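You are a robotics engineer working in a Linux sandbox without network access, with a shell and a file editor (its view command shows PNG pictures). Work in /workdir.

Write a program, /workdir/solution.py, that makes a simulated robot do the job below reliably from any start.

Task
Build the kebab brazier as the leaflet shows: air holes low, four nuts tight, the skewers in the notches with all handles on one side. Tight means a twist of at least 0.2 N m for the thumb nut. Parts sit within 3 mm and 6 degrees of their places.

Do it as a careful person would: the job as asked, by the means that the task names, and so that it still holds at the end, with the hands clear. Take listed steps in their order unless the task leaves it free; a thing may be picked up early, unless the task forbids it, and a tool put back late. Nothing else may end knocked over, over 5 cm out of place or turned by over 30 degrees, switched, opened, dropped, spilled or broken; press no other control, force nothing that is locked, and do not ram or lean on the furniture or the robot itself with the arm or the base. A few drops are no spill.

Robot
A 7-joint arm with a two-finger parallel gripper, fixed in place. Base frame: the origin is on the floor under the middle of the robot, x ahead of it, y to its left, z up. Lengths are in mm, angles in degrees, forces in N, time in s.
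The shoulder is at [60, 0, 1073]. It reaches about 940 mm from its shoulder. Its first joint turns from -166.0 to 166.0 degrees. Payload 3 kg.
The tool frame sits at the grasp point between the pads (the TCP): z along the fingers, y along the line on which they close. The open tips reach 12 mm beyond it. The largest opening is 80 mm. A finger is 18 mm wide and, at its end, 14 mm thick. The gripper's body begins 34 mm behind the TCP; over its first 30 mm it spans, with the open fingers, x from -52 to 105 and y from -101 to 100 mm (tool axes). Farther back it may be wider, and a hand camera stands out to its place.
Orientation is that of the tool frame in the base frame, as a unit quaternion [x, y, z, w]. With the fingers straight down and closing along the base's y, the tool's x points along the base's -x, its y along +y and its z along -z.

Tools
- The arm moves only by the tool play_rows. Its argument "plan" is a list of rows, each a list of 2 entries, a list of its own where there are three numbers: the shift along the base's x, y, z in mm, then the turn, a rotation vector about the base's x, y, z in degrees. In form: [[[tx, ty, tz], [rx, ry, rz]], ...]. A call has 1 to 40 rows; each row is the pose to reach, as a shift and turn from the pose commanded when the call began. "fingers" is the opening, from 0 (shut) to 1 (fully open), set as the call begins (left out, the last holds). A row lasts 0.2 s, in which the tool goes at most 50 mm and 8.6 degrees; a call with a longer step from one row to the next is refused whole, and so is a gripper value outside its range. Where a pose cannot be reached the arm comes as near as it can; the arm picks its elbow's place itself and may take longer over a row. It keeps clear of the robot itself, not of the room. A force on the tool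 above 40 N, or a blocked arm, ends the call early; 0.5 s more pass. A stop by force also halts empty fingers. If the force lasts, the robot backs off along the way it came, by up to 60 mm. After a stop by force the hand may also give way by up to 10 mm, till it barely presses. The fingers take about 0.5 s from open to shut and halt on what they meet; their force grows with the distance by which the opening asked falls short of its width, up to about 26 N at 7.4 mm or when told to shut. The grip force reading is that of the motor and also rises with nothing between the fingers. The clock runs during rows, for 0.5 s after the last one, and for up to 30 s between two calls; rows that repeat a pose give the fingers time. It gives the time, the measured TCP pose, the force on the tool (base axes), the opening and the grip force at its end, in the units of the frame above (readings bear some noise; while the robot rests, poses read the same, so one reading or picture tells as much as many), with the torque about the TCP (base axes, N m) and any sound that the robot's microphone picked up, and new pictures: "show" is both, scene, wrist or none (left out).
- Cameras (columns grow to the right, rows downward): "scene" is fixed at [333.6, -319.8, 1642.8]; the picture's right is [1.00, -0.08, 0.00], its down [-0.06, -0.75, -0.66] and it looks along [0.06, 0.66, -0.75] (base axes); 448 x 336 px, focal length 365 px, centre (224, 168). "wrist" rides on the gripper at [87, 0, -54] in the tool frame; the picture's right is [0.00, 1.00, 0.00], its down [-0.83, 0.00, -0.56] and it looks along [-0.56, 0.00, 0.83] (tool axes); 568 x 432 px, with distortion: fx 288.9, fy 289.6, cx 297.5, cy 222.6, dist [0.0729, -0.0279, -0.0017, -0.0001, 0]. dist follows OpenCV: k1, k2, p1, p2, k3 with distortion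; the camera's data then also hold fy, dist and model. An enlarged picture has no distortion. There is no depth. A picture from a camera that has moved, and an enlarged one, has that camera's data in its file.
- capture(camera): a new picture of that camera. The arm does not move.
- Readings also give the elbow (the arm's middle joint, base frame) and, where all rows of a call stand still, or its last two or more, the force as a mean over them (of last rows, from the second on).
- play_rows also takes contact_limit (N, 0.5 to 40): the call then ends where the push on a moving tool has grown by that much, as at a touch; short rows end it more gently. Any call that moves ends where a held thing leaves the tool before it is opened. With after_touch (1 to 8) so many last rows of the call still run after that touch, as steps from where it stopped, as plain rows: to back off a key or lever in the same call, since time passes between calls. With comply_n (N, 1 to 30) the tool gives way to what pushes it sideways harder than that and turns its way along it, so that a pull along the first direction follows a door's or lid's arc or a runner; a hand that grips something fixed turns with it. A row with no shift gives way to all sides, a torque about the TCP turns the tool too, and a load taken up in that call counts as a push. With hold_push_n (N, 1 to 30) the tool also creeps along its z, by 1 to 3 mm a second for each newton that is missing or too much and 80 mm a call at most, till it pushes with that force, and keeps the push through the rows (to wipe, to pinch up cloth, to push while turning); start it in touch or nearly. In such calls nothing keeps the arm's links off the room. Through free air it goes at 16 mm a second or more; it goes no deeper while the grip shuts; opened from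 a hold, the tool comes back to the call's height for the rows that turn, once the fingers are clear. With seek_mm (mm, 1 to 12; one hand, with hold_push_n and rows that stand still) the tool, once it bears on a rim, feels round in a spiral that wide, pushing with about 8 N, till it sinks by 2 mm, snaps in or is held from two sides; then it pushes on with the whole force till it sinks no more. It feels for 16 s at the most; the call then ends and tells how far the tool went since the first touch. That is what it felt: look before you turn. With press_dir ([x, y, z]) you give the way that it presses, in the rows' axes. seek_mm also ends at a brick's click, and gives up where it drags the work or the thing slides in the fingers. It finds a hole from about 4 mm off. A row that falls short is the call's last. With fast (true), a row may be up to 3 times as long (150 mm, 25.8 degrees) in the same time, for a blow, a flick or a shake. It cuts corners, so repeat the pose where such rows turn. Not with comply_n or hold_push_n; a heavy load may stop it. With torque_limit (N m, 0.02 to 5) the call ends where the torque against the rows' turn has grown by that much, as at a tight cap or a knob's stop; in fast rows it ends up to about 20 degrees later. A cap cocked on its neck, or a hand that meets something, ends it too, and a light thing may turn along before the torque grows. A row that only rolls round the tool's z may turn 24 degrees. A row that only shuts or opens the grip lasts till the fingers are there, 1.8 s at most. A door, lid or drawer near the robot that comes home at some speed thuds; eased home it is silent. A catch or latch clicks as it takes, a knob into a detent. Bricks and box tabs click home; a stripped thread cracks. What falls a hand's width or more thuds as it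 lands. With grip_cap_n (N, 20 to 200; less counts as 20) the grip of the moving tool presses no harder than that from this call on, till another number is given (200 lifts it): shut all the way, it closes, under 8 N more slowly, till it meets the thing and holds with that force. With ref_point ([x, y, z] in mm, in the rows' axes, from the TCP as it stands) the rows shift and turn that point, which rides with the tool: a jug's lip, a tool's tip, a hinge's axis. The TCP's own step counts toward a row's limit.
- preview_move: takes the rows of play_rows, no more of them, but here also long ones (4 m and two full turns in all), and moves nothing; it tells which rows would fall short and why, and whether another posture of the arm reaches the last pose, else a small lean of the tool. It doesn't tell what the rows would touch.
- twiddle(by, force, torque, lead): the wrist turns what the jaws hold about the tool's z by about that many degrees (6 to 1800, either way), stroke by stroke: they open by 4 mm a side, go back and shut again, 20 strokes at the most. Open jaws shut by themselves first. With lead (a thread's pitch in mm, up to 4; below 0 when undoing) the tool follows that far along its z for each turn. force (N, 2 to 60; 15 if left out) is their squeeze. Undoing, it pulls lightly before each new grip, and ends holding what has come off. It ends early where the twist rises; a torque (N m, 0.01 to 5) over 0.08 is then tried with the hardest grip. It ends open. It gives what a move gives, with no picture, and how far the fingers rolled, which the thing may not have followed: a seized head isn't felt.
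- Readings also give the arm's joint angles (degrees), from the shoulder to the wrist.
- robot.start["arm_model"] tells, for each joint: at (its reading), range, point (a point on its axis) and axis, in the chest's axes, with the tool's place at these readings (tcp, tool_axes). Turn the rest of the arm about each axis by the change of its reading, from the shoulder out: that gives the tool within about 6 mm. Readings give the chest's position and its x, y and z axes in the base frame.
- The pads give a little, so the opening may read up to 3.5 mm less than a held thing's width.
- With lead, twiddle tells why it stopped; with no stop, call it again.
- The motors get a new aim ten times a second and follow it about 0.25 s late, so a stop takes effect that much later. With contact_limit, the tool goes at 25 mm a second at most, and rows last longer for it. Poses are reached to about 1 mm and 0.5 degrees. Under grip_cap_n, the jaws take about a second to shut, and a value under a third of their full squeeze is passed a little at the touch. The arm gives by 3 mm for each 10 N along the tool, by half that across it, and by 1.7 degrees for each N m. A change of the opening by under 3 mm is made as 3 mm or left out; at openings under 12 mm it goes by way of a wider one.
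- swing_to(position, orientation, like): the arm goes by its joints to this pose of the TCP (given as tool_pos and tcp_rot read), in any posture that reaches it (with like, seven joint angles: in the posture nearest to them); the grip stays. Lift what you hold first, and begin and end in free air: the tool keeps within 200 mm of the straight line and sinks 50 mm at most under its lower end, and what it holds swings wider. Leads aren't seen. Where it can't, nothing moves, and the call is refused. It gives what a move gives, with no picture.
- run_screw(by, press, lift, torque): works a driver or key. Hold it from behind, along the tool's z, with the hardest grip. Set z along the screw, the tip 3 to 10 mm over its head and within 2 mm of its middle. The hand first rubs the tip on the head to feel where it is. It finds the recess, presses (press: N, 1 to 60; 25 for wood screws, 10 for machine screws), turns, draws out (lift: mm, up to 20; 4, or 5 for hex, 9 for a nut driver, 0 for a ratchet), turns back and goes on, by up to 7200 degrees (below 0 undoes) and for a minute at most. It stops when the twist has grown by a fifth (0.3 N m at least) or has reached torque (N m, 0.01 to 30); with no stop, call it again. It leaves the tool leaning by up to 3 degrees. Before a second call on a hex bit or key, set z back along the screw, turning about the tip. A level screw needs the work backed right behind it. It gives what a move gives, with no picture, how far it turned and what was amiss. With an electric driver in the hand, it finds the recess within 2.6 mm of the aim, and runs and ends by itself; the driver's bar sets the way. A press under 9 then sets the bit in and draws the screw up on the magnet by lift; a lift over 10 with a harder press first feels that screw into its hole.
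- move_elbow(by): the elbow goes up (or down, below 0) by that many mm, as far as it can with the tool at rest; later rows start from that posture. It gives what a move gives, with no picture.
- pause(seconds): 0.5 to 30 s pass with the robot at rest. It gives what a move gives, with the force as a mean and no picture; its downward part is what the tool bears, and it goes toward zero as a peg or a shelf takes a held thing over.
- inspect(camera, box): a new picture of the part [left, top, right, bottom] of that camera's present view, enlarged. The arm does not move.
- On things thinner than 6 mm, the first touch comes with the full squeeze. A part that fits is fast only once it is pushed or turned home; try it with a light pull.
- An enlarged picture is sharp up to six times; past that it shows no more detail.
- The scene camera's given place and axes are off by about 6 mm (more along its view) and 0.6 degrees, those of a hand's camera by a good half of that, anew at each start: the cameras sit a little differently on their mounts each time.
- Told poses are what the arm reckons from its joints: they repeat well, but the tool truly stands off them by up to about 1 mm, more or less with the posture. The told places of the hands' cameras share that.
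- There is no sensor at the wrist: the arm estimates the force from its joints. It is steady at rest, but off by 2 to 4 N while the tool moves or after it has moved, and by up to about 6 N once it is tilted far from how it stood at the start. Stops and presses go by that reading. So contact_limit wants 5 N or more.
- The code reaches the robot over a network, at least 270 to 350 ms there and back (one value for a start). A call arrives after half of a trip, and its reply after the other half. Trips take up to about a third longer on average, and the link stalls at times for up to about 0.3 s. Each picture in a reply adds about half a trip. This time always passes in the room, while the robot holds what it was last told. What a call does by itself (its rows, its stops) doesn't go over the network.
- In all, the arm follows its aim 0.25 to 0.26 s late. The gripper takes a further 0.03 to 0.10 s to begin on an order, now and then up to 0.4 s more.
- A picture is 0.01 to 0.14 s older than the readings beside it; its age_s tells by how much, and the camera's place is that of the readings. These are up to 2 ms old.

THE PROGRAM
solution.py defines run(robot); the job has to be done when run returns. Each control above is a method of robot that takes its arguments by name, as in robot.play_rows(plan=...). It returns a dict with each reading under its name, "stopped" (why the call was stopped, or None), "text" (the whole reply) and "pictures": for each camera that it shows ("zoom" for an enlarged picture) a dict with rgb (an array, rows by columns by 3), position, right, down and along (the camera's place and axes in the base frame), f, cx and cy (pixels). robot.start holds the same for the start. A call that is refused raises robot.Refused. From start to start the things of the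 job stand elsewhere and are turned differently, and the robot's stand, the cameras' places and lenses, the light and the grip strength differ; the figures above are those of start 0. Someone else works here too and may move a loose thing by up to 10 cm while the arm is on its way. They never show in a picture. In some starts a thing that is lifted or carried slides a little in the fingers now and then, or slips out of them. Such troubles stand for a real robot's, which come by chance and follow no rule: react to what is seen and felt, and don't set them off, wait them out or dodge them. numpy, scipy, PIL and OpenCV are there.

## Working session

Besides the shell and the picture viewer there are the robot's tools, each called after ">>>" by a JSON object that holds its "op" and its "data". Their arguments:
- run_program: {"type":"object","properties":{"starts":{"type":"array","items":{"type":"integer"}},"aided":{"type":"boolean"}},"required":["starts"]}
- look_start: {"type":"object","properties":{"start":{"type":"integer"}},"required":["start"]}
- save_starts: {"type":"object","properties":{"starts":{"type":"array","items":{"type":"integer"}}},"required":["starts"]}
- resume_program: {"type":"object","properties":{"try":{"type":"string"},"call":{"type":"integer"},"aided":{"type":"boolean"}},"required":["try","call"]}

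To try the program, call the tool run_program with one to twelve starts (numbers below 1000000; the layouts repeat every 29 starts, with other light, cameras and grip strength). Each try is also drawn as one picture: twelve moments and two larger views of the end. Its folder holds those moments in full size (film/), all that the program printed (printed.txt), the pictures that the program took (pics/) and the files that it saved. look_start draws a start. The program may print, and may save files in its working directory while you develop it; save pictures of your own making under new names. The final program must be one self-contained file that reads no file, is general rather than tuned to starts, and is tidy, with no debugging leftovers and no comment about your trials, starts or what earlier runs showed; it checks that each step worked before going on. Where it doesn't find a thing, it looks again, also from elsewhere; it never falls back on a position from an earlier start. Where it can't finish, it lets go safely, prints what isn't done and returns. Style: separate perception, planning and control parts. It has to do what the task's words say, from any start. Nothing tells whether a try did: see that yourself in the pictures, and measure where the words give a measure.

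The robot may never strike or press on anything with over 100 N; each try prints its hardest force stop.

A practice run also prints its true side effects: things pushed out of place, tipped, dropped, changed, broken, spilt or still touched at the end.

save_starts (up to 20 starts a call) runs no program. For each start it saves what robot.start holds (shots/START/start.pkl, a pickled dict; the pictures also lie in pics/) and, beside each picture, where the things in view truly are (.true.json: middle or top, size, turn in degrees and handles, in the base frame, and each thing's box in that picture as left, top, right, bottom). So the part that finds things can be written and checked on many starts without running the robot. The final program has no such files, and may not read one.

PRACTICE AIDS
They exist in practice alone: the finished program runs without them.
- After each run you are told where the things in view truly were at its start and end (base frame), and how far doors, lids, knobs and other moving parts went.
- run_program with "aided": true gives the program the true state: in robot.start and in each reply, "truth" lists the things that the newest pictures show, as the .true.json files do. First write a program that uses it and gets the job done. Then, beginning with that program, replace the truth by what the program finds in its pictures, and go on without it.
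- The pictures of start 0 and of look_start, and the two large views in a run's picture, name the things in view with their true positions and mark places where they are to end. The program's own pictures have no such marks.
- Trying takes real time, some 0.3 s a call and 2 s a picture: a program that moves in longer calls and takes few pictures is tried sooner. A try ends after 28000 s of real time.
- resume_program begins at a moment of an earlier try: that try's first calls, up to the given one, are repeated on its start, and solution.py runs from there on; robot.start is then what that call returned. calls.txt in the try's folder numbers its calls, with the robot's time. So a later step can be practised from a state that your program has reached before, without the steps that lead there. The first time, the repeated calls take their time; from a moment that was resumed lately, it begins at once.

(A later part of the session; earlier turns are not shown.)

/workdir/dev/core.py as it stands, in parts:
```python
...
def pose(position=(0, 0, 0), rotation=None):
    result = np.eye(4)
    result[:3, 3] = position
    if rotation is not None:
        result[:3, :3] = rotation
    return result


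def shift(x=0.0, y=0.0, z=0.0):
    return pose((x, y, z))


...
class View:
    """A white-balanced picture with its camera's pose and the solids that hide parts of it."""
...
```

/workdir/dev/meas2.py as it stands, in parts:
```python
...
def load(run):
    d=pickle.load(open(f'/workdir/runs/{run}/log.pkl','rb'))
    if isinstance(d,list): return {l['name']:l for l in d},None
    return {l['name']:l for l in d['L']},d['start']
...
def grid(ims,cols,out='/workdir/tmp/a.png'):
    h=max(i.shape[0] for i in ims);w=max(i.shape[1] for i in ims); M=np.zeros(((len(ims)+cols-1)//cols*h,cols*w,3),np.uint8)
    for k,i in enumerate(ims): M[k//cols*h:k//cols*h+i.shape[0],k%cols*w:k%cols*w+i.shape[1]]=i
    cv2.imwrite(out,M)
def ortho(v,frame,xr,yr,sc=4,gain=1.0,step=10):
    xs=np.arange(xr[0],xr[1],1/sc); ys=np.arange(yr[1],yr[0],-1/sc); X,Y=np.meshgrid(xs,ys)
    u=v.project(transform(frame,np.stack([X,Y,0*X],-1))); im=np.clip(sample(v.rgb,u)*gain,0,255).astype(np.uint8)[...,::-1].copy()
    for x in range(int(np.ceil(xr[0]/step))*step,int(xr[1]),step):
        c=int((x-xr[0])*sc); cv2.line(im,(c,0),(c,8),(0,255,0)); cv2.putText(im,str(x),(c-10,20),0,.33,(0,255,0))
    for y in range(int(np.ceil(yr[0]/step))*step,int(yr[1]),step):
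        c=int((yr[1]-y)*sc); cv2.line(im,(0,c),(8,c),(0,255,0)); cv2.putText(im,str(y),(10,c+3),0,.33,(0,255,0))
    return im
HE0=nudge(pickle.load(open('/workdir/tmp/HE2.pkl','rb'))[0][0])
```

View /workdir/tmp/a.png

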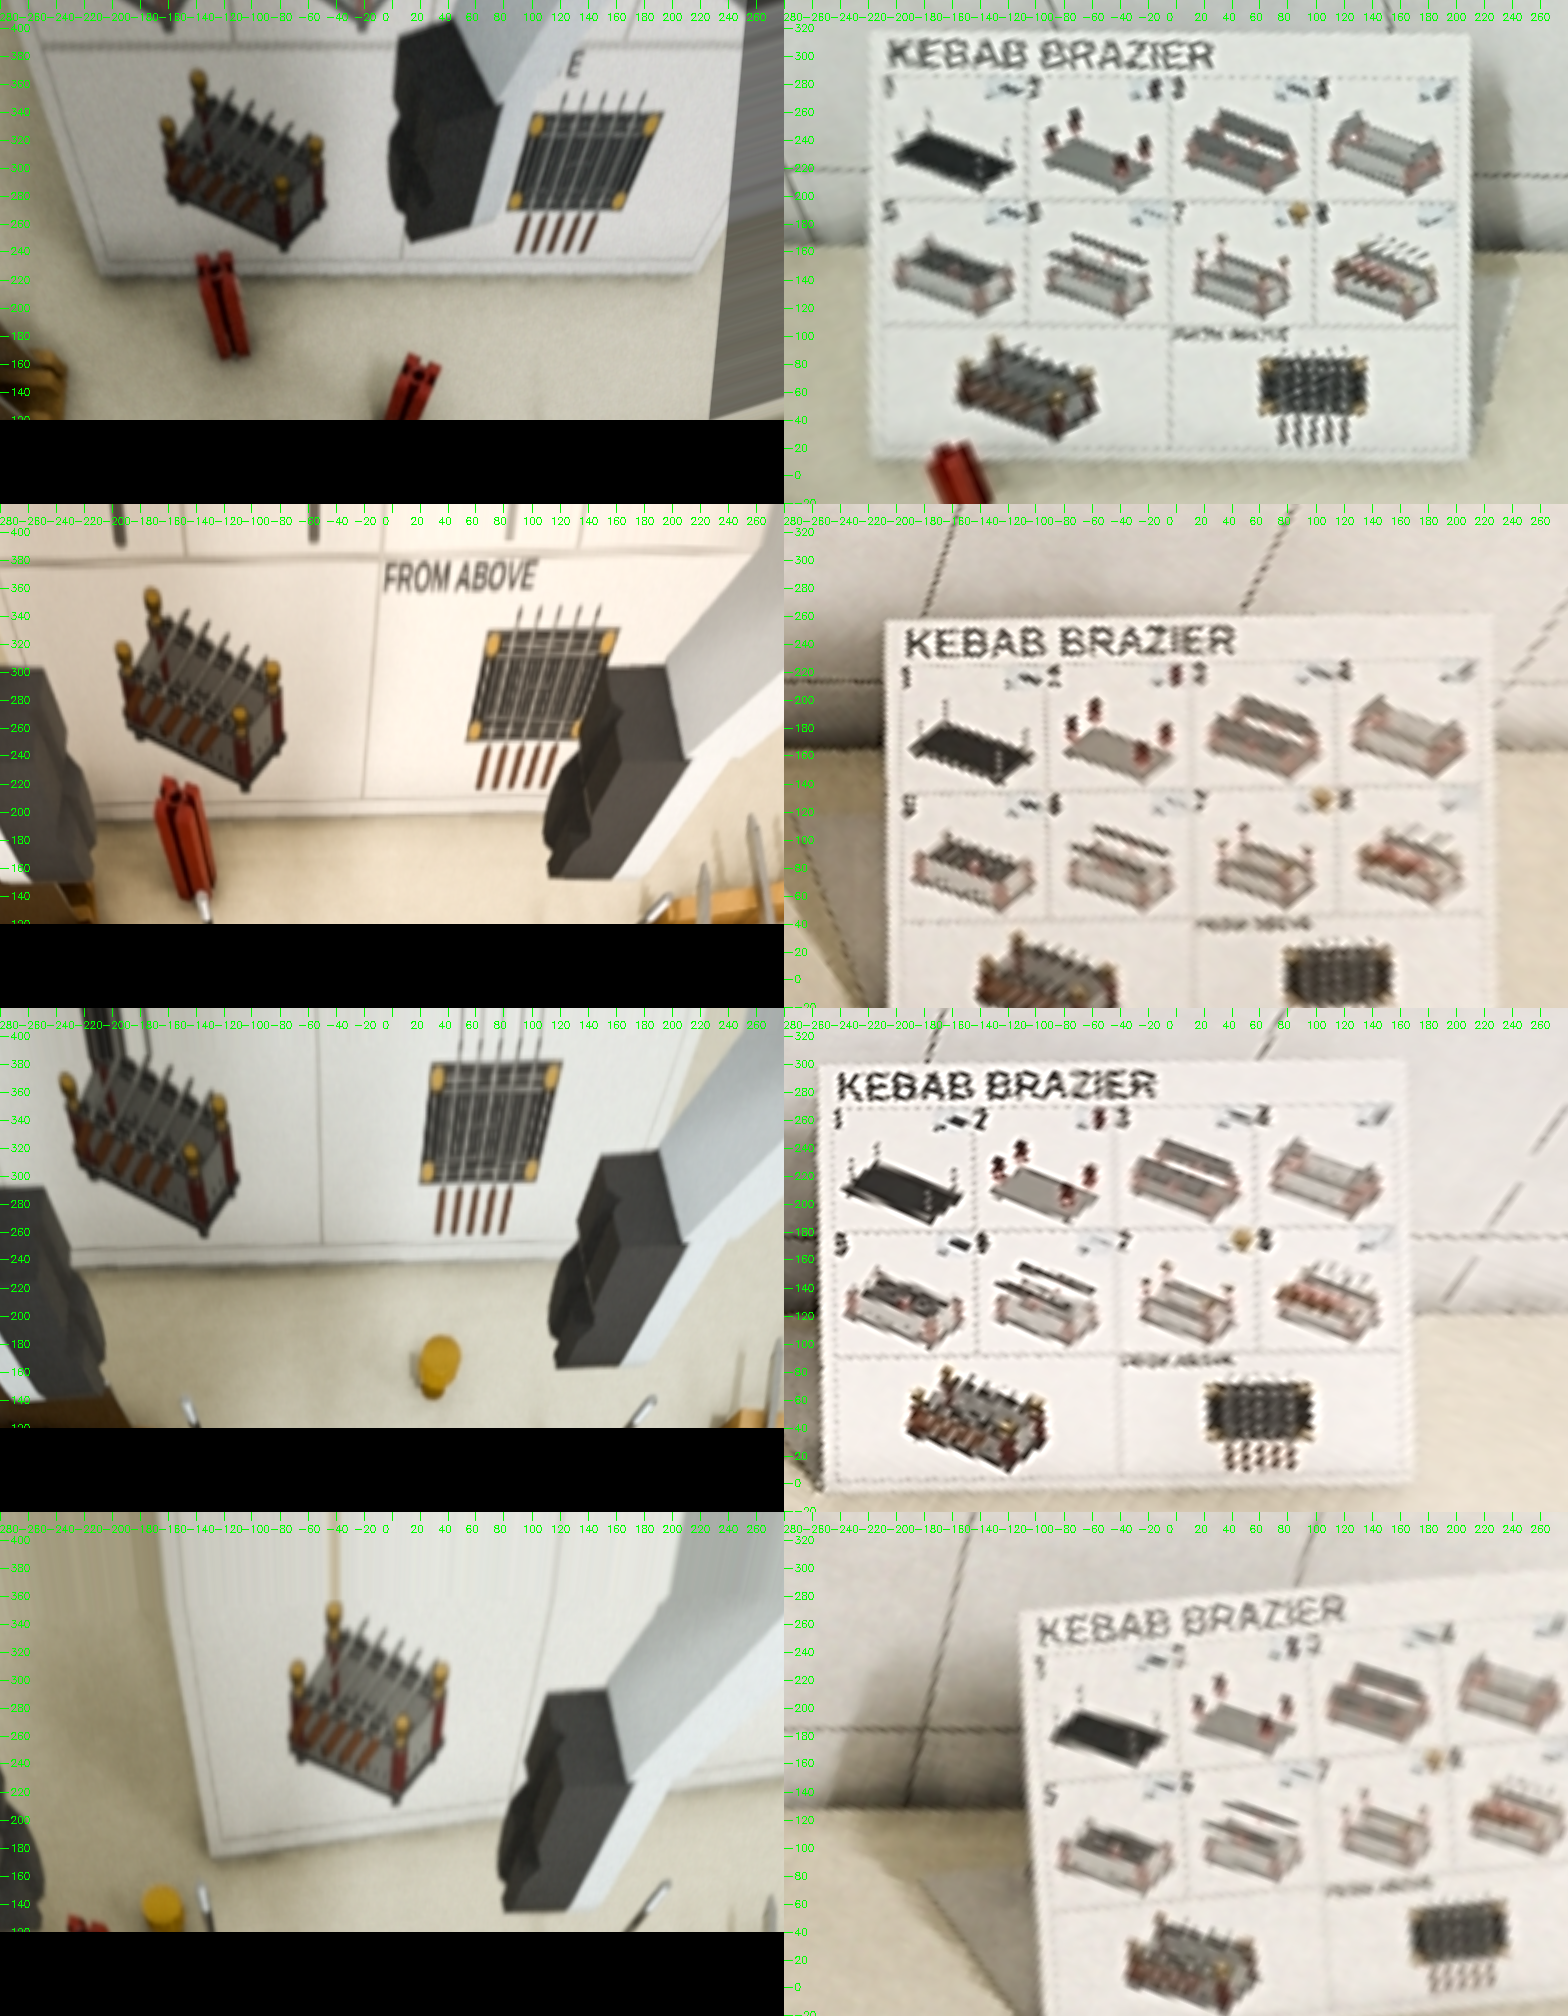

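```bash
cd /workdir
cat tmp/m7.py | cut -c1-330; python3 - <<'EOF'
import sys; sys.path.insert(0,'/workdir/dev')
from meas2 import *
D,_=load('013_start0'); E,_=load('008_start5'); F,_=load('012_start0')
ims=[]
l=D['nut0_z']; v=View(l['pic'],HE0); T=l['tool']
ims.append(ortho(v,T@shift(x=9)@pose(rotation=np.array([[0,0,1],[1,0,0],[0,1,0.]])),(-35,35),(-15,20),11,1.8,5))
ims.append(ortho(v,T@shift(z=-4.7)@pose(rotation=np.array([[0,1,0],[1,0,0],[0,0,-1.]])),(-35,35),(-18,17),11,1.8,5))
l=F['short0_z1']; v=View(l['pic'],HE0); T=l['tool']
ims.append(ortho(v,T@shift(x=9)@pose(rotation=np.array([[0,0,1],[1,0,0],[0,1,0.]])),(-35,35),(-35,20),11,1.8,5))
ims.append(cv2.resize(l['pic']['rgb'][...,::-1],None,fx=1.3,fy=1.3))
grid(ims,2)
EOF
```

```text
import sys; sys.path.insert(0,'/workdir/dev')
from meas2 import *
HE=pickle.load(open('/workdir/tmp/HE2.pkl','rb'))
D={}
for r in('004_start0','005_start0','006_start0'): D.update(load(r)[0])
he=nudge(HE[0][0]); V=lambda n:View(D[n]['pic'],he)
ims=[]
def show(vs,prims): ims.extend(draw(v,prims) for v in vs)
def mk(vs,k):
    P=[v.pose.copy() for v in vs]
    def f(x):
        for i,v in enumerate(vs[1:]): v.pose=shift(*x[k+3*i:k+3*i+3])@P[i+1]
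    return f
vs=[V('post_d'),V('post_b')]
def post(x): return placed(level_pose(*x[:4]),[np.vstack([box((x[4],11),(x[4],11),(0,62-x[6])),box((x[4]+x[5],11-x[5]),(x[4]+x[5],11-x[5]),(62,))])*[a,b,1] for a in(-1,1) for b in(-1,1)]+[lathe((x[7],0),(x[7],x[8]))])
x=gfit([(v,red,post) for v in vs],[286.3,336.2,740,-158,2.5,1.3,9,6,61,0,0,0],[2,2,2,2,1,1,2,1,2,2,2,2],mk(vs,9),rngs=(10,5,3,2.5)); print('post',x); show(vs[:1],post(x))
vs=[V(n) for n in('rail_a','rail_b','rail_c','rail_d','rl_b')]
def rail(x):
    c=[(-x[5]*2-x[10],-x[5]*2-x[6]/2)]+[(x[5]*k+x[6]/2,x[5]*(k+1)-x[6]/2) for k in range(-2,2)]+[(x[5]*2+x[6]/2,x[5]*2+x[10])]
    return placed(level_pose(*x[:4]),[box((-127,127),(-11,11),(0,x[4]))]+[np.vstack([box((a,b),(-x[7],x[7]),(x[4],x[8])),box((a+x[9],b-x[9]),(-x[7]+x[11],x[7]-x[11]),(18,))]) for a,b in c])
for grp in ((0,),(1,2),(3,),(4,)):
    x=gfit([(vs[i],dark,rail) for i in grp],[3.5,521,740,-48,6,38,7,3,13,4,22,0],[3,3,.01,2,.01,1,1,1,2,2,3,.01],rngs=(30,20,12,8,5,3,2.5),step=2); print('rail',x[:12])
    if grp==(1,2):
        show(vs[1:3],rail(x)); v=vs[2]
        print('hole',transform(inverse(level_pose(*x[:4])),v.at_height([(1404-1136,181),(1460-1136,181),(1432-1136,153),(1432-1136,209),(1540-1136,184)],746)))
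        print('tooth',transform(inverse(level_pose(*x[:4])),v.at_height([(1551-1136,162),(1549-1136,203),(1616-1136,164),(1615-1136,206)],758)))
        print('tooth',transform(inverse(level_pose(*x[:4])),vs[1].at_height([(700-568,163),(698-568,198),(838-568,173),(836-568,207),(907-568,178)],758)))
# plates and rack
vs=[V(n) for n in('plate_a','plate_b','plate_c','plate_e','plate_d')]
def tops(x): return placed(level_pose(*x[:4]),[box((-108,108),(y-1.5,y+1.5),(0,)) for y in(0,x[4])]+[box((c-48,c+48),(x[5]-1.5,x[5]+1.5),(0,)) for c in(-x[6],x[6])])
x=gfit([(v,cold,tops) for v in vs],[212,778,805,-50,42,-42,64]+[0]*12,[2,2,2,2,2,2,2]+[.5]*12,mk(vs,7),rngs=(8,5,3,2.5),step=2); print('plates',x[:7]); show(vs[1:2],tops(x)); RK=level_pose(x[0],x[1],740,x[3])
def rack(x): return placed(RK,[box((-x[0],x[0]),(-x[1],x[1]),(0,x[2])),box((-x[3],x[3]),(-x[4],-44.5),(0,x[5]))])
x=gfit([(v,warm,rack) for v in vs[3:]],[115,56,5,115,54,20],[3,3,1,3,3,3],rngs=(12,8,5,3,2.5),step=2); print('rack',x); show(vs[3:4],rack(x))
v=vs[1]; print('bars',transform(inverse(RK),v.at_height([(48,552-434),(48,576-434),(48,611-434),(48,655-434),(507,552-434),(507,655-434),(48,693-434)],762)))
# grate
vs=[V(n) for n in('grate_a','grate_b','grate_c')]
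def grate(x): return placed(level_pose(*x[:4]),[box((-100,100),(-42,-42+x[5]),(0,x[4])),box((-100,100),(42-x[5],42),(0,x[4])),box((-x[6],x[6]),(-40,40),(x[4]-x[7],x[4]-1))])
x=gfit([(v,dark,grate) for v in vs],[103,623,740,-36,14,4,98,4]+[0]*6,[2,2,.5,2,3,.01,2,1]+[.5]*6,mk(vs,8),rngs=(12,8,5,3,2.5),step=2); print('grate',x[:8]); show(vs[2:],grate(x))
G=inverse(level_pose(*x[:4])); print('handle',transform(G,vs[1].at_height([(786-568,643-434),(939-568,643-434),(862-568,632-434),(862-568,654-434)],787)),transform(G,vs[2].at_height([(1430-1136,674-434),(1430-1136,696-434)],787)))
# rest
v=V('skew_b'); SK=inverse(level_pose(602,267,740,-47)); print('rest',transform(SK,v.at_height([(1313-1136,991-868),(1313-1136,1016-868),(1698-1136,990-868),(1314-1136,1192-868),(1314-1136,1218-868),(1333-1136,1100-868),(1360-1136,1100-868)],762)))
grid(ims,3)
```

View /workdir/tmp/a.png

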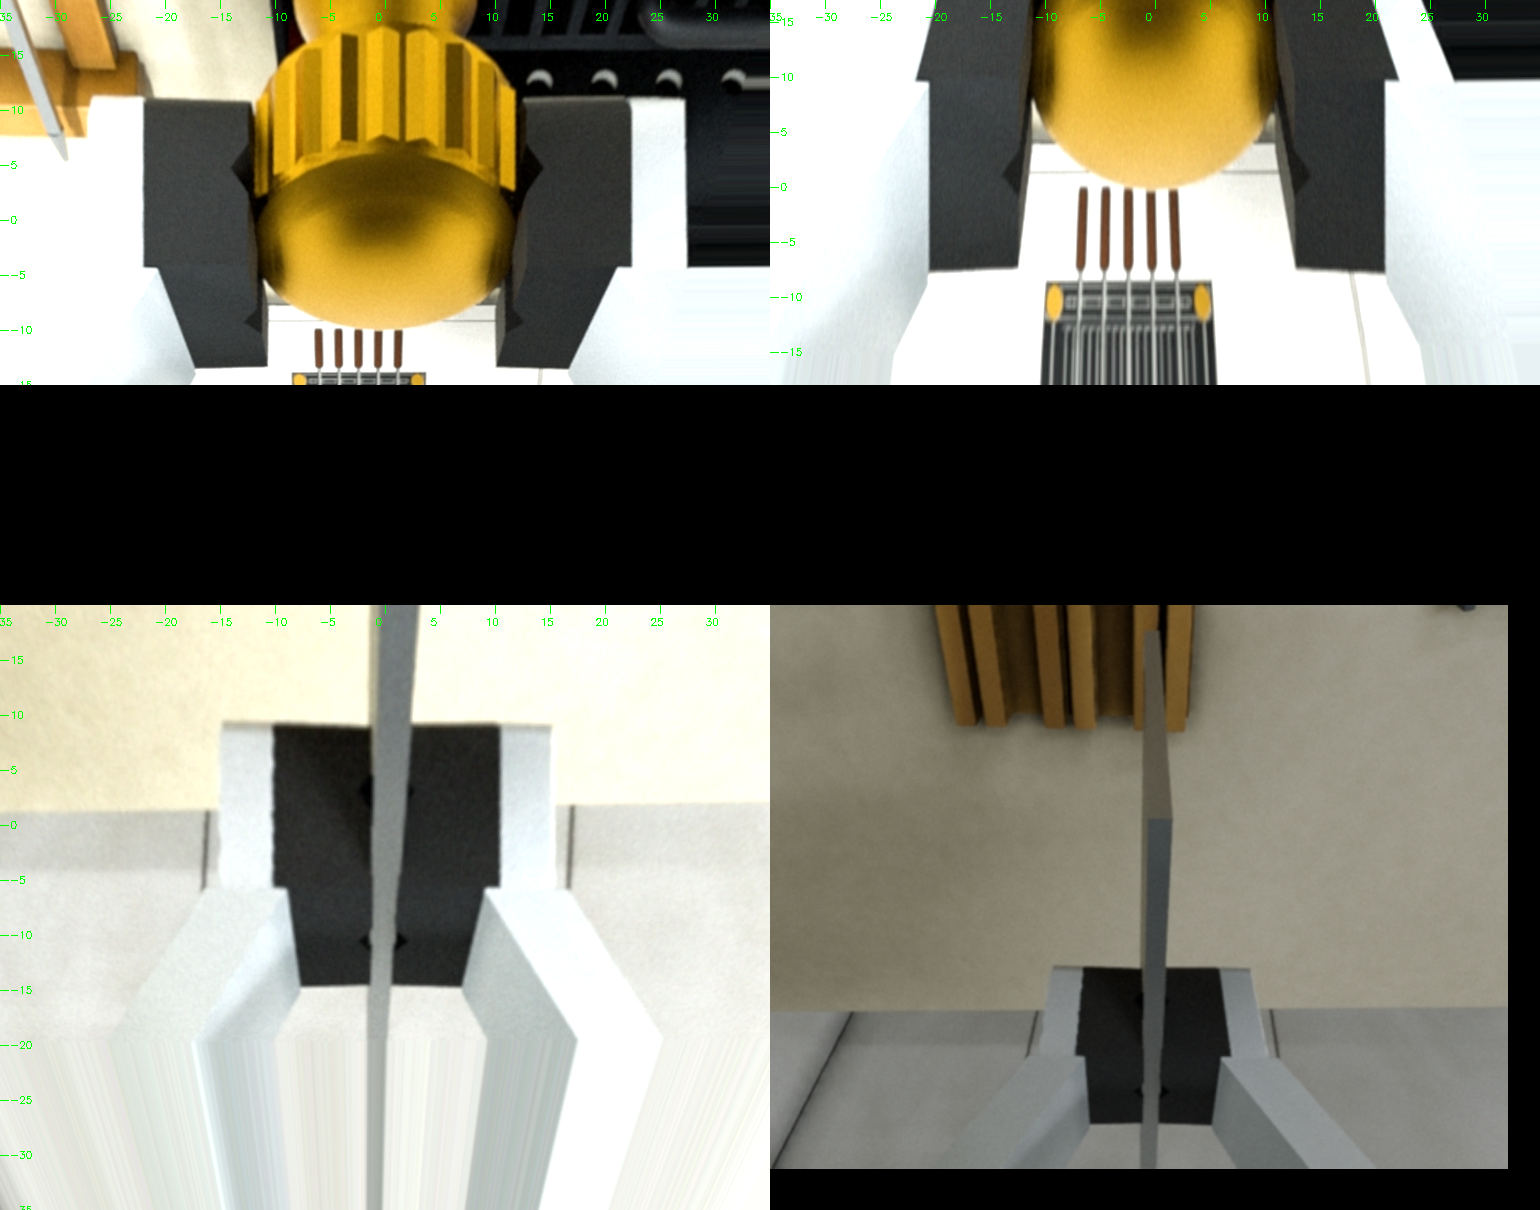

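```bash
cd /workdir && ls && ls src dev tmp runs && wc -l src/* dev/*
```

```text
dev
pics
runs
shots
solution.py
src
start0
tmp
dev:
build.py
core.py
lib0.py
meas.py
meas2.py
tail_e1.py
tail_e2.py
tail_e3.py
tail_e4.py
tail_e5.py
tail_e6.py
tail_e7.py
tail_survey.py
tail_x.py

runs:
002_start1
003_start0
004_start0
005_start0
006_start0
007_start0
008_start0
008_start1
008_start10
008_start14
008_start15
008_start2
008_start5
008_start7
009_start0
010_start0
011_start0
012_start0
013_start0
014_start0
015_start0
016_start0
017_start1
017_start10
017_start14
017_start15
017_start2
017_start3
017_start5
017_start7

src:
00_head.py
10_geometry.py
30_camera.py
50_kinematics.py
70_arm.py

tmp:
HE.pkl
HE2.pkl
a.png
b.png
e7.py
he0.npy
m1.py
m2.py
m3.py
m4.py
m5.py
m6.py
m7.py
mont.py
t1.py
t2.py
t3.py
t4.py
t5.py
t6.py
t7.py
    9 src/00_head.py
  101 src/10_geometry.py
  233 src/30_camera.py
   67 src/50_kinematics.py
   53 src/70_arm.py
    8 dev/build.py
  471 dev/core.py
   47 dev/lib0.py
   88 dev/meas.py
   68 dev/meas2.py
    9 dev/tail_e1.py
   21 dev/tail_e2.py
   20 dev/tail_e3.py
   12 dev/tail_e4.py
   15 dev/tail_e5.py
   18 dev/tail_e6.py
   52 dev/tail_e7.py
   18 dev/tail_survey.py
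   52 dev/tail_x.py
 1362 total
```

```bash
cd /workdir && cat src/00_head.py src/10_geometry.py src/30_camera.py
```

```text
"""Builds the kebab brazier of the leaflet. Lengths are in mm, angles in degrees, forces in N."""

from collections import namedtuple
from itertools import product

import cv2
import numpy as np
from scipy.ndimage import gaussian_filter1d
from scipy.spatial.transform import Rotation
# ----------------------------------------------------------------------------
# Geometry: poses are 4 x 4 matrices, solids are lists of convex vertex sets
# ----------------------------------------------------------------------------

UP = np.array([0.0, 0.0, 1.0])


def pose(position=(0, 0, 0), rotation=None):
    result = np.eye(4)
    result[:3, 3] = position
    if rotation is not None:
        result[:3, :3] = rotation
    return result


def shift(x=0.0, y=0.0, z=0.0):
    return pose((x, y, z))


def turn(x=0.0, y=0.0, z=0.0):
    """The pose of a rotation vector in degrees."""
    return pose(rotation=cv2.Rodrigues(np.radians([x, y, z]))[0])


def level_pose(x, y, z, yaw):
    return shift(x, y, z) @ turn(z=yaw)


def nudge(step):
    """The pose of a six-vector: shift in mm, then rotation vector in degrees."""
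    return shift(*step[:3]) @ turn(*step[3:6])


def inverse(frame):
    return pose(-frame[:3, :3].T @ frame[:3, 3], frame[:3, :3].T)


def transform(frame, points):
    return np.asarray(points, float) @ frame[:3, :3].T + frame[:3, 3]


def rotation_between(start, end):
    """Rotation vector in degrees, base axes, that takes one pose's axes to the other's."""
    return Rotation.from_matrix(end[:3, :3] @ start[:3, :3].T).as_rotvec(degrees=True)


def distance(first, second):
    return float(np.linalg.norm(first[:3, 3] - second[:3, 3]))


def angle(first, second):
    return float(np.linalg.norm(rotation_between(first, second)))


def blend(start, end, share):
    rotation = turn(*(rotation_between(start, end) * share))[:3, :3] @ start[:3, :3]
    return pose(start[:3, 3] + (end[:3, 3] - start[:3, 3]) * share, rotation)


def bearing(vector):
    return float(np.degrees(np.arctan2(vector[1], vector[0])))


def yaw_of(frame):
    return bearing(frame[:3, 0])


def tilt_of(frame):
    return float(np.degrees(np.arccos(np.clip(frame[2, 2], -1, 1))))


def heading(degrees):
    return np.array([np.cos(np.radians(degrees)), np.sin(np.radians(degrees)), 0.0])


def wrap(degrees, period=360.0):
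    return (degrees + period / 2) % period - period / 2


def unit(vector):
    return vector / (np.linalg.norm(vector, axis=-1, keepdims=True) + 1e-12)


def downward(position, yaw, pitch=0.0, roll=0.0):
    """Tool pose with the fingers down and the camera toward yaw; pitch raises the camera."""
    return level_pose(*position, yaw) @ turn(x=180) @ turn(x=roll) @ turn(y=pitch)


def box(xs, ys, zs):
    return np.array([(x, y, z) for x in xs for y in ys for z in zs], float)


def lathe(*rings, centre=(0, 0), sides=24):
    """A convex solid of revolution about z, from (radius, z) rings."""
    angles = np.arange(sides) * 2 * np.pi / sides
    return np.vstack([np.c_[centre[0] + radius * np.cos(angles), centre[1] + radius * np.sin(angles),
                            np.full(sides, z)] for radius, z in rings])


def placed(frame, solid):
    return [transform(frame, piece) for piece in solid]
# ----------------------------------------------------------------------------
# Perception: cameras and the fit of a known solid to its outline in pictures
# ----------------------------------------------------------------------------

class Lens:
    """Projection between a camera's frame and its pixels."""

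    FIELD = 1.45

    def __init__(self, picture):
        self.focal = np.array([picture["f"], picture.get("fy", picture["f"])], float)
        self.centre = np.array([picture["cx"], picture["cy"]], float) - 0.5
        self.distortion = np.array(picture.get("dist", np.zeros(5)), float)
        self.size = np.array(picture["rgb"].shape[1::-1])

    def project(self, points):
        flat = points[..., :2] / np.maximum(points[..., 2:], 1e-3)
        x, y = flat[..., 0], flat[..., 1]
        k1, k2, p1, p2, k3 = self.distortion
        square = np.minimum(x * x + y * y, self.FIELD ** 2)
        radial = 1 + square * (k1 + square * (k2 + square * k3))
        xy = np.clip(x * y, -2, 2)
        bent = np.stack([x * radial + 2 * p1 * xy + p2 * (square + 2 * np.minimum(x * x, 4)),
                         y * radial + p1 * (square + 2 * np.minimum(y * y, 4)) + 2 * p2 * xy], -1)
        return bent * self.focal + self.centre

    def rays(self, pixels):
        matrix = np.array([[self.focal[0], 0, self.centre[0]], [0, self.focal[1], self.centre[1]], [0, 0, 1]])
        flat = cv2.undistortPoints(np.array(pixels, float).reshape(-1, 1, 2), matrix, self.distortion)
        return np.c_[flat.reshape(-1, 2), np.ones(len(flat))]

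    def inside(self, pixels, margin=0.0):
        return np.all((pixels >= margin) & (pixels <= self.size - 1 - margin), axis=-1)


def told_camera_pose(picture):
    left, _, right = np.linalg.svd(np.array([picture["right"], picture["down"], picture["along"]], float).T)
    return pose(picture["position"], left @ right)


class View:
    """A white-balanced picture with its camera's pose and the solids that hide parts of it."""

    def __init__(self, picture, correction=np.eye(4), balance=np.ones(3), tool=None, blockers=()):
        self.lens = Lens(picture)
        self.rgb = picture["rgb"].astype(np.float32) * np.float32(balance)
        self.told = told_camera_pose(picture)
        self.pose = self.told @ correction
        self.tool = tool
        self.blockers = list(blockers)
        self.cues = {}

    @property
    def position(self):
        return self.pose[:3, 3]

    def cue(self, colour):
        if colour not in self.cues:
            self.cues[colour] = colour(cv2.GaussianBlur(self.rgb, (0, 0), 0.7)).astype(np.float32)
        return self.cues[colour]

    def project(self, points):
        return self.lens.project(transform(inverse(self.pose), points))

    def at_height(self, pixels, height):
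        rays = self.lens.rays(pixels) @ self.pose[:3, :3].T
        return self.position + rays * ((height - self.position[2]) / np.minimum(rays[:, 2], -1e-3))[:, None]

    def pixel_size(self, point):
        return float(np.linalg.norm(point - self.position) / self.lens.focal[0])

    def mask(self, solid, grow=0):
        """The pixels that a solid covers."""
        image = np.zeros(self.rgb.shape[:2], np.uint8)
        for piece in placed(inverse(self.pose), solid):
            corners = rim(piece)
            if corners is not None:
                share = np.linspace(0, 1, 12, endpoint=False)[None, :, None]
                line = corners[:, None] * (1 - share) + np.roll(corners, -1, 0)[:, None] * share
                pixels = np.clip(self.lens.project(line.reshape(-1, 3)), -20000, 20000)
                cv2.fillPoly(image, [np.round(pixels).astype(np.int32)], 1)
        if grow:
            image = cv2.dilate(image, np.ones((2 * grow + 1,) * 2, np.uint8))
        return image > 0

    def unblocked(self):
        if "free" not in self.cues:
            self.cues["free"] = ~self.mask(self.blockers, 2)
        return self.cues["free"]


def rim(piece, near=8.0):
    """The corners, in order, of the outline of a convex piece that is given in a camera's frame."""
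    ahead, behind = piece[piece[:, 2] >= near], piece[piece[:, 2] < near]
    if len(ahead) and len(behind):
        share = (ahead[:, None, 2:] - near) / (ahead[:, None, 2:] - behind[None, :, 2:])
        ahead = np.vstack([ahead, (ahead[:, None] * (1 - share) + behind[None] * share).reshape(-1, 3)])
    if len(ahead) < 3:
        return None
    order = cv2.convexHull((1000 * ahead[:, :2] / ahead[:, 2:]).astype(np.float32), returnPoints=False)[:, 0]
    return ahead[order] if len(order) > 2 else None


def outline(view, solid, frame, spacing):
    """Points of a solid's visible outline (in its own frame), their pixels and outward normals."""
    to_camera = inverse(view.pose) @ frame
    focal = view.lens.focal[0]
    rims = [corners for corners in map(rim, placed(to_camera, solid)) if corners is not None]
    if not rims:
        return np.zeros((0, 3)), np.zeros((0, 2)), np.zeros((0, 2))
    flats = [corners[:, :2] / corners[:, 2:] * focal for corners in rims]
    points, ahead, owner = [], [], []
    for index, (corners, flat) in enumerate(zip(rims, flats)):
        lengths = np.linalg.norm(np.roll(flat, -1, 0) - flat, axis=1)
        run = np.r_[0, np.cumsum(lengths)]
        marks = np.arange(min(spacing, run[-1]) / 2, run[-1], spacing)
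        first = np.searchsorted(run, marks) - 1
        start, end = corners[first], np.roll(corners, -1, 0)[first]
        share = ((marks - run[first]) / lengths[first])[:, None]
        share = share / end[:, 2:] / (share / end[:, 2:] + (1 - share) / start[:, 2:])
        points.append(start + (end - start) * share)
        ahead.append(points[-1] + unit(end - start) * 0.05)
        owner.append(np.full(len(marks), index))
    points, ahead, owner = np.vstack(points), np.vstack(ahead), np.concatenate(owner)
    pixels = view.lens.project(points)
    keep = view.lens.inside(pixels, 4)
    points, ahead, owner, pixels = points[keep], ahead[keep], owner[keep], pixels[keep]
    along = unit(view.lens.project(ahead) - pixels)
    normals = np.c_[along[:, 1], -along[:, 0]]
    probes = points[:, :2] / points[:, 2:] * focal + 2.5 * normals
    keep = view.unblocked()[tuple(np.round(pixels[:, ::-1]).astype(int).T)]
    for index, flat in enumerate(flats):
        edges = np.roll(flat, -1, 0) - flat
        outward = np.c_[edges[:, 1], -edges[:, 0]]
        keep &= (owner == index) | np.any(probes @ outward.T > np.sum(flat * outward, 1), axis=1)
    return transform(inverse(to_camera), points[keep]), pixels[keep], normals[keep]


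def sample(image, pixels):
    pixels = pixels.astype(np.float32)
    return cv2.remap(image, pixels[..., 0], pixels[..., 1], cv2.INTER_LINEAR, borderMode=cv2.BORDER_REPLICATE)


def find_edges(view, colour, pixels, normals, reach):
    """How far along each normal the colour ends, in pixels; NaN where no edge shows."""
    if not len(pixels):
        return np.zeros(0)
    steps = np.arange(-np.ceil(reach) - 4, np.ceil(reach) + 4.1, 0.5)
    lines = pixels[:, None] + normals[:, None] * steps[None, :, None]
    drop = -6.5 * gaussian_filter1d(sample(view.cue(colour), lines), 2.0, axis=1, order=1)
    usable = sample(view.unblocked().astype(np.uint8), lines) > 0
    usable &= view.lens.inside(lines, 1) & (np.abs(steps) <= reach)
    peaks = usable & (drop >= np.roll(drop, 1, 1)) & (drop >= np.roll(drop, -1, 1))
    merit = np.where(peaks, drop, 0) * (1 - 0.4 * np.abs(steps) / reach)
    best = np.clip(merit.argmax(1), 8, len(steps) - 9)
    rows = np.arange(len(best))[:, None]
    found = merit.max(1) > 0.12

    # Colour ratios are not linear in the blur, so the edge itself is placed by plain intensity.
    window = sample(view.rgb, lines)[rows, best[:, None] + np.arange(-8, 9)]
    contrast = unit(window[:, 2:5].mean(1) - window[:, 12:15].mean(1))
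    slope = -gaussian_filter1d(np.einsum("nsc,nc->ns", window, contrast), 1.4, axis=1, order=1)
    peak = slope[:, 5:12].argmax(1) + 5
    before, at, after = slope[rows, peak[:, None] + np.arange(-1, 2)].T
    fraction = np.clip(0.5 * (before - after) / np.minimum(before - 2 * at + after, -1e-6), -1, 1)
    return np.where(found, steps[best] + 0.5 * (peak - 8 + fraction), np.nan)


Feature = namedtuple("Feature", "solid colour")
Edges = namedtuple("Edges", "points pixels normals")
Fit = namedtuple("Fit", "pose support count")


def match_outline(view, features, frame, reach, spacing=4.0):
    """The edges near the expected outlines, and the number of outline points that were tried."""
    matches, tried = [], 0
    for feature in features:
        points, pixels, normals = outline(view, feature.solid, frame, spacing)
        offsets = find_edges(view, feature.colour, pixels, normals, reach)
        good = np.isfinite(offsets)
        matches.append((points[good], (pixels + normals * offsets[:, None])[good], normals[good]))
        tried += len(points)
    return Edges(*map(np.vstack, zip(*matches))), tried


def edge_errors(lens, to_camera, edges):
    return np.sum((lens.project(transform(to_camera, edges.points)) - edges.pixels) * edges.normals, axis=1)


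def robust_solve(errors, start, spread, scale, rounds=4):
    """Gauss-Newton with outliers weighted down and a prior of that spread about zero."""
    values = np.array(start, float)
    prior = 1.0 / np.asarray(spread, float) ** 2
    for _ in range(rounds):
        error = errors(values)
        jacobian = np.stack([(errors(values + 0.01 * axis) - error) / 0.01 for axis in np.eye(len(values))], 1)
        weighted = jacobian.T / (1 + (error / scale) ** 2) ** 2 / max(scale, 1.0) ** 2
        values -= np.linalg.solve(weighted @ jacobian + np.diag(prior), weighted @ error + prior * values)
    return values


def fit_pose(views, features, guess, spread, search, pivot=np.eye(4)):
    """Refine a solid's pose from its outlines.

    spread is the expected error of the guess along and about the axes of pivot (a frame on the
    solid), 0 where it is exact. search is how far off, in mm, the outline may lie at first.
    """
    spread = np.asarray(spread, float)
    free = spread > 0

    def moved(values):
        step = np.zeros(6)
        step[free] = values
        return guess @ pivot @ nudge(step) @ inverse(pivot)

    cameras = [inverse(view.pose) for view in views]
    grain = [view.pixel_size(transform(guess, pivot[:3, 3])) for view in views]
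    values = np.zeros(free.sum())
    finest = min(grain)
    for reach in np.geomspace(max(search / finest, 3.0), 2.5, 3 + int(np.log2(1 + search / finest))):
        matches = [match_outline(view, features, moved(values), max(reach * finest / size, 2.5))
                   for view, size in zip(views, grain)]
        if sum(len(edges.points) for edges, _ in matches) < 6:
            return Fit(guess, 0.0, 0)

        def errors(trial):
            frame = moved(trial)
            return np.concatenate([edge_errors(view.lens, camera @ frame, edges)
                                   for view, camera, (edges, _) in zip(views, cameras, matches)])

        values = robust_solve(errors, values, spread[free], max(0.55 * reach, 0.8))
    count = int(np.sum(np.abs(errors(values)) < max(1.2, 0.25 / finest)))
    return Fit(moved(values), count / sum(tried for _, tried in matches), count)
```

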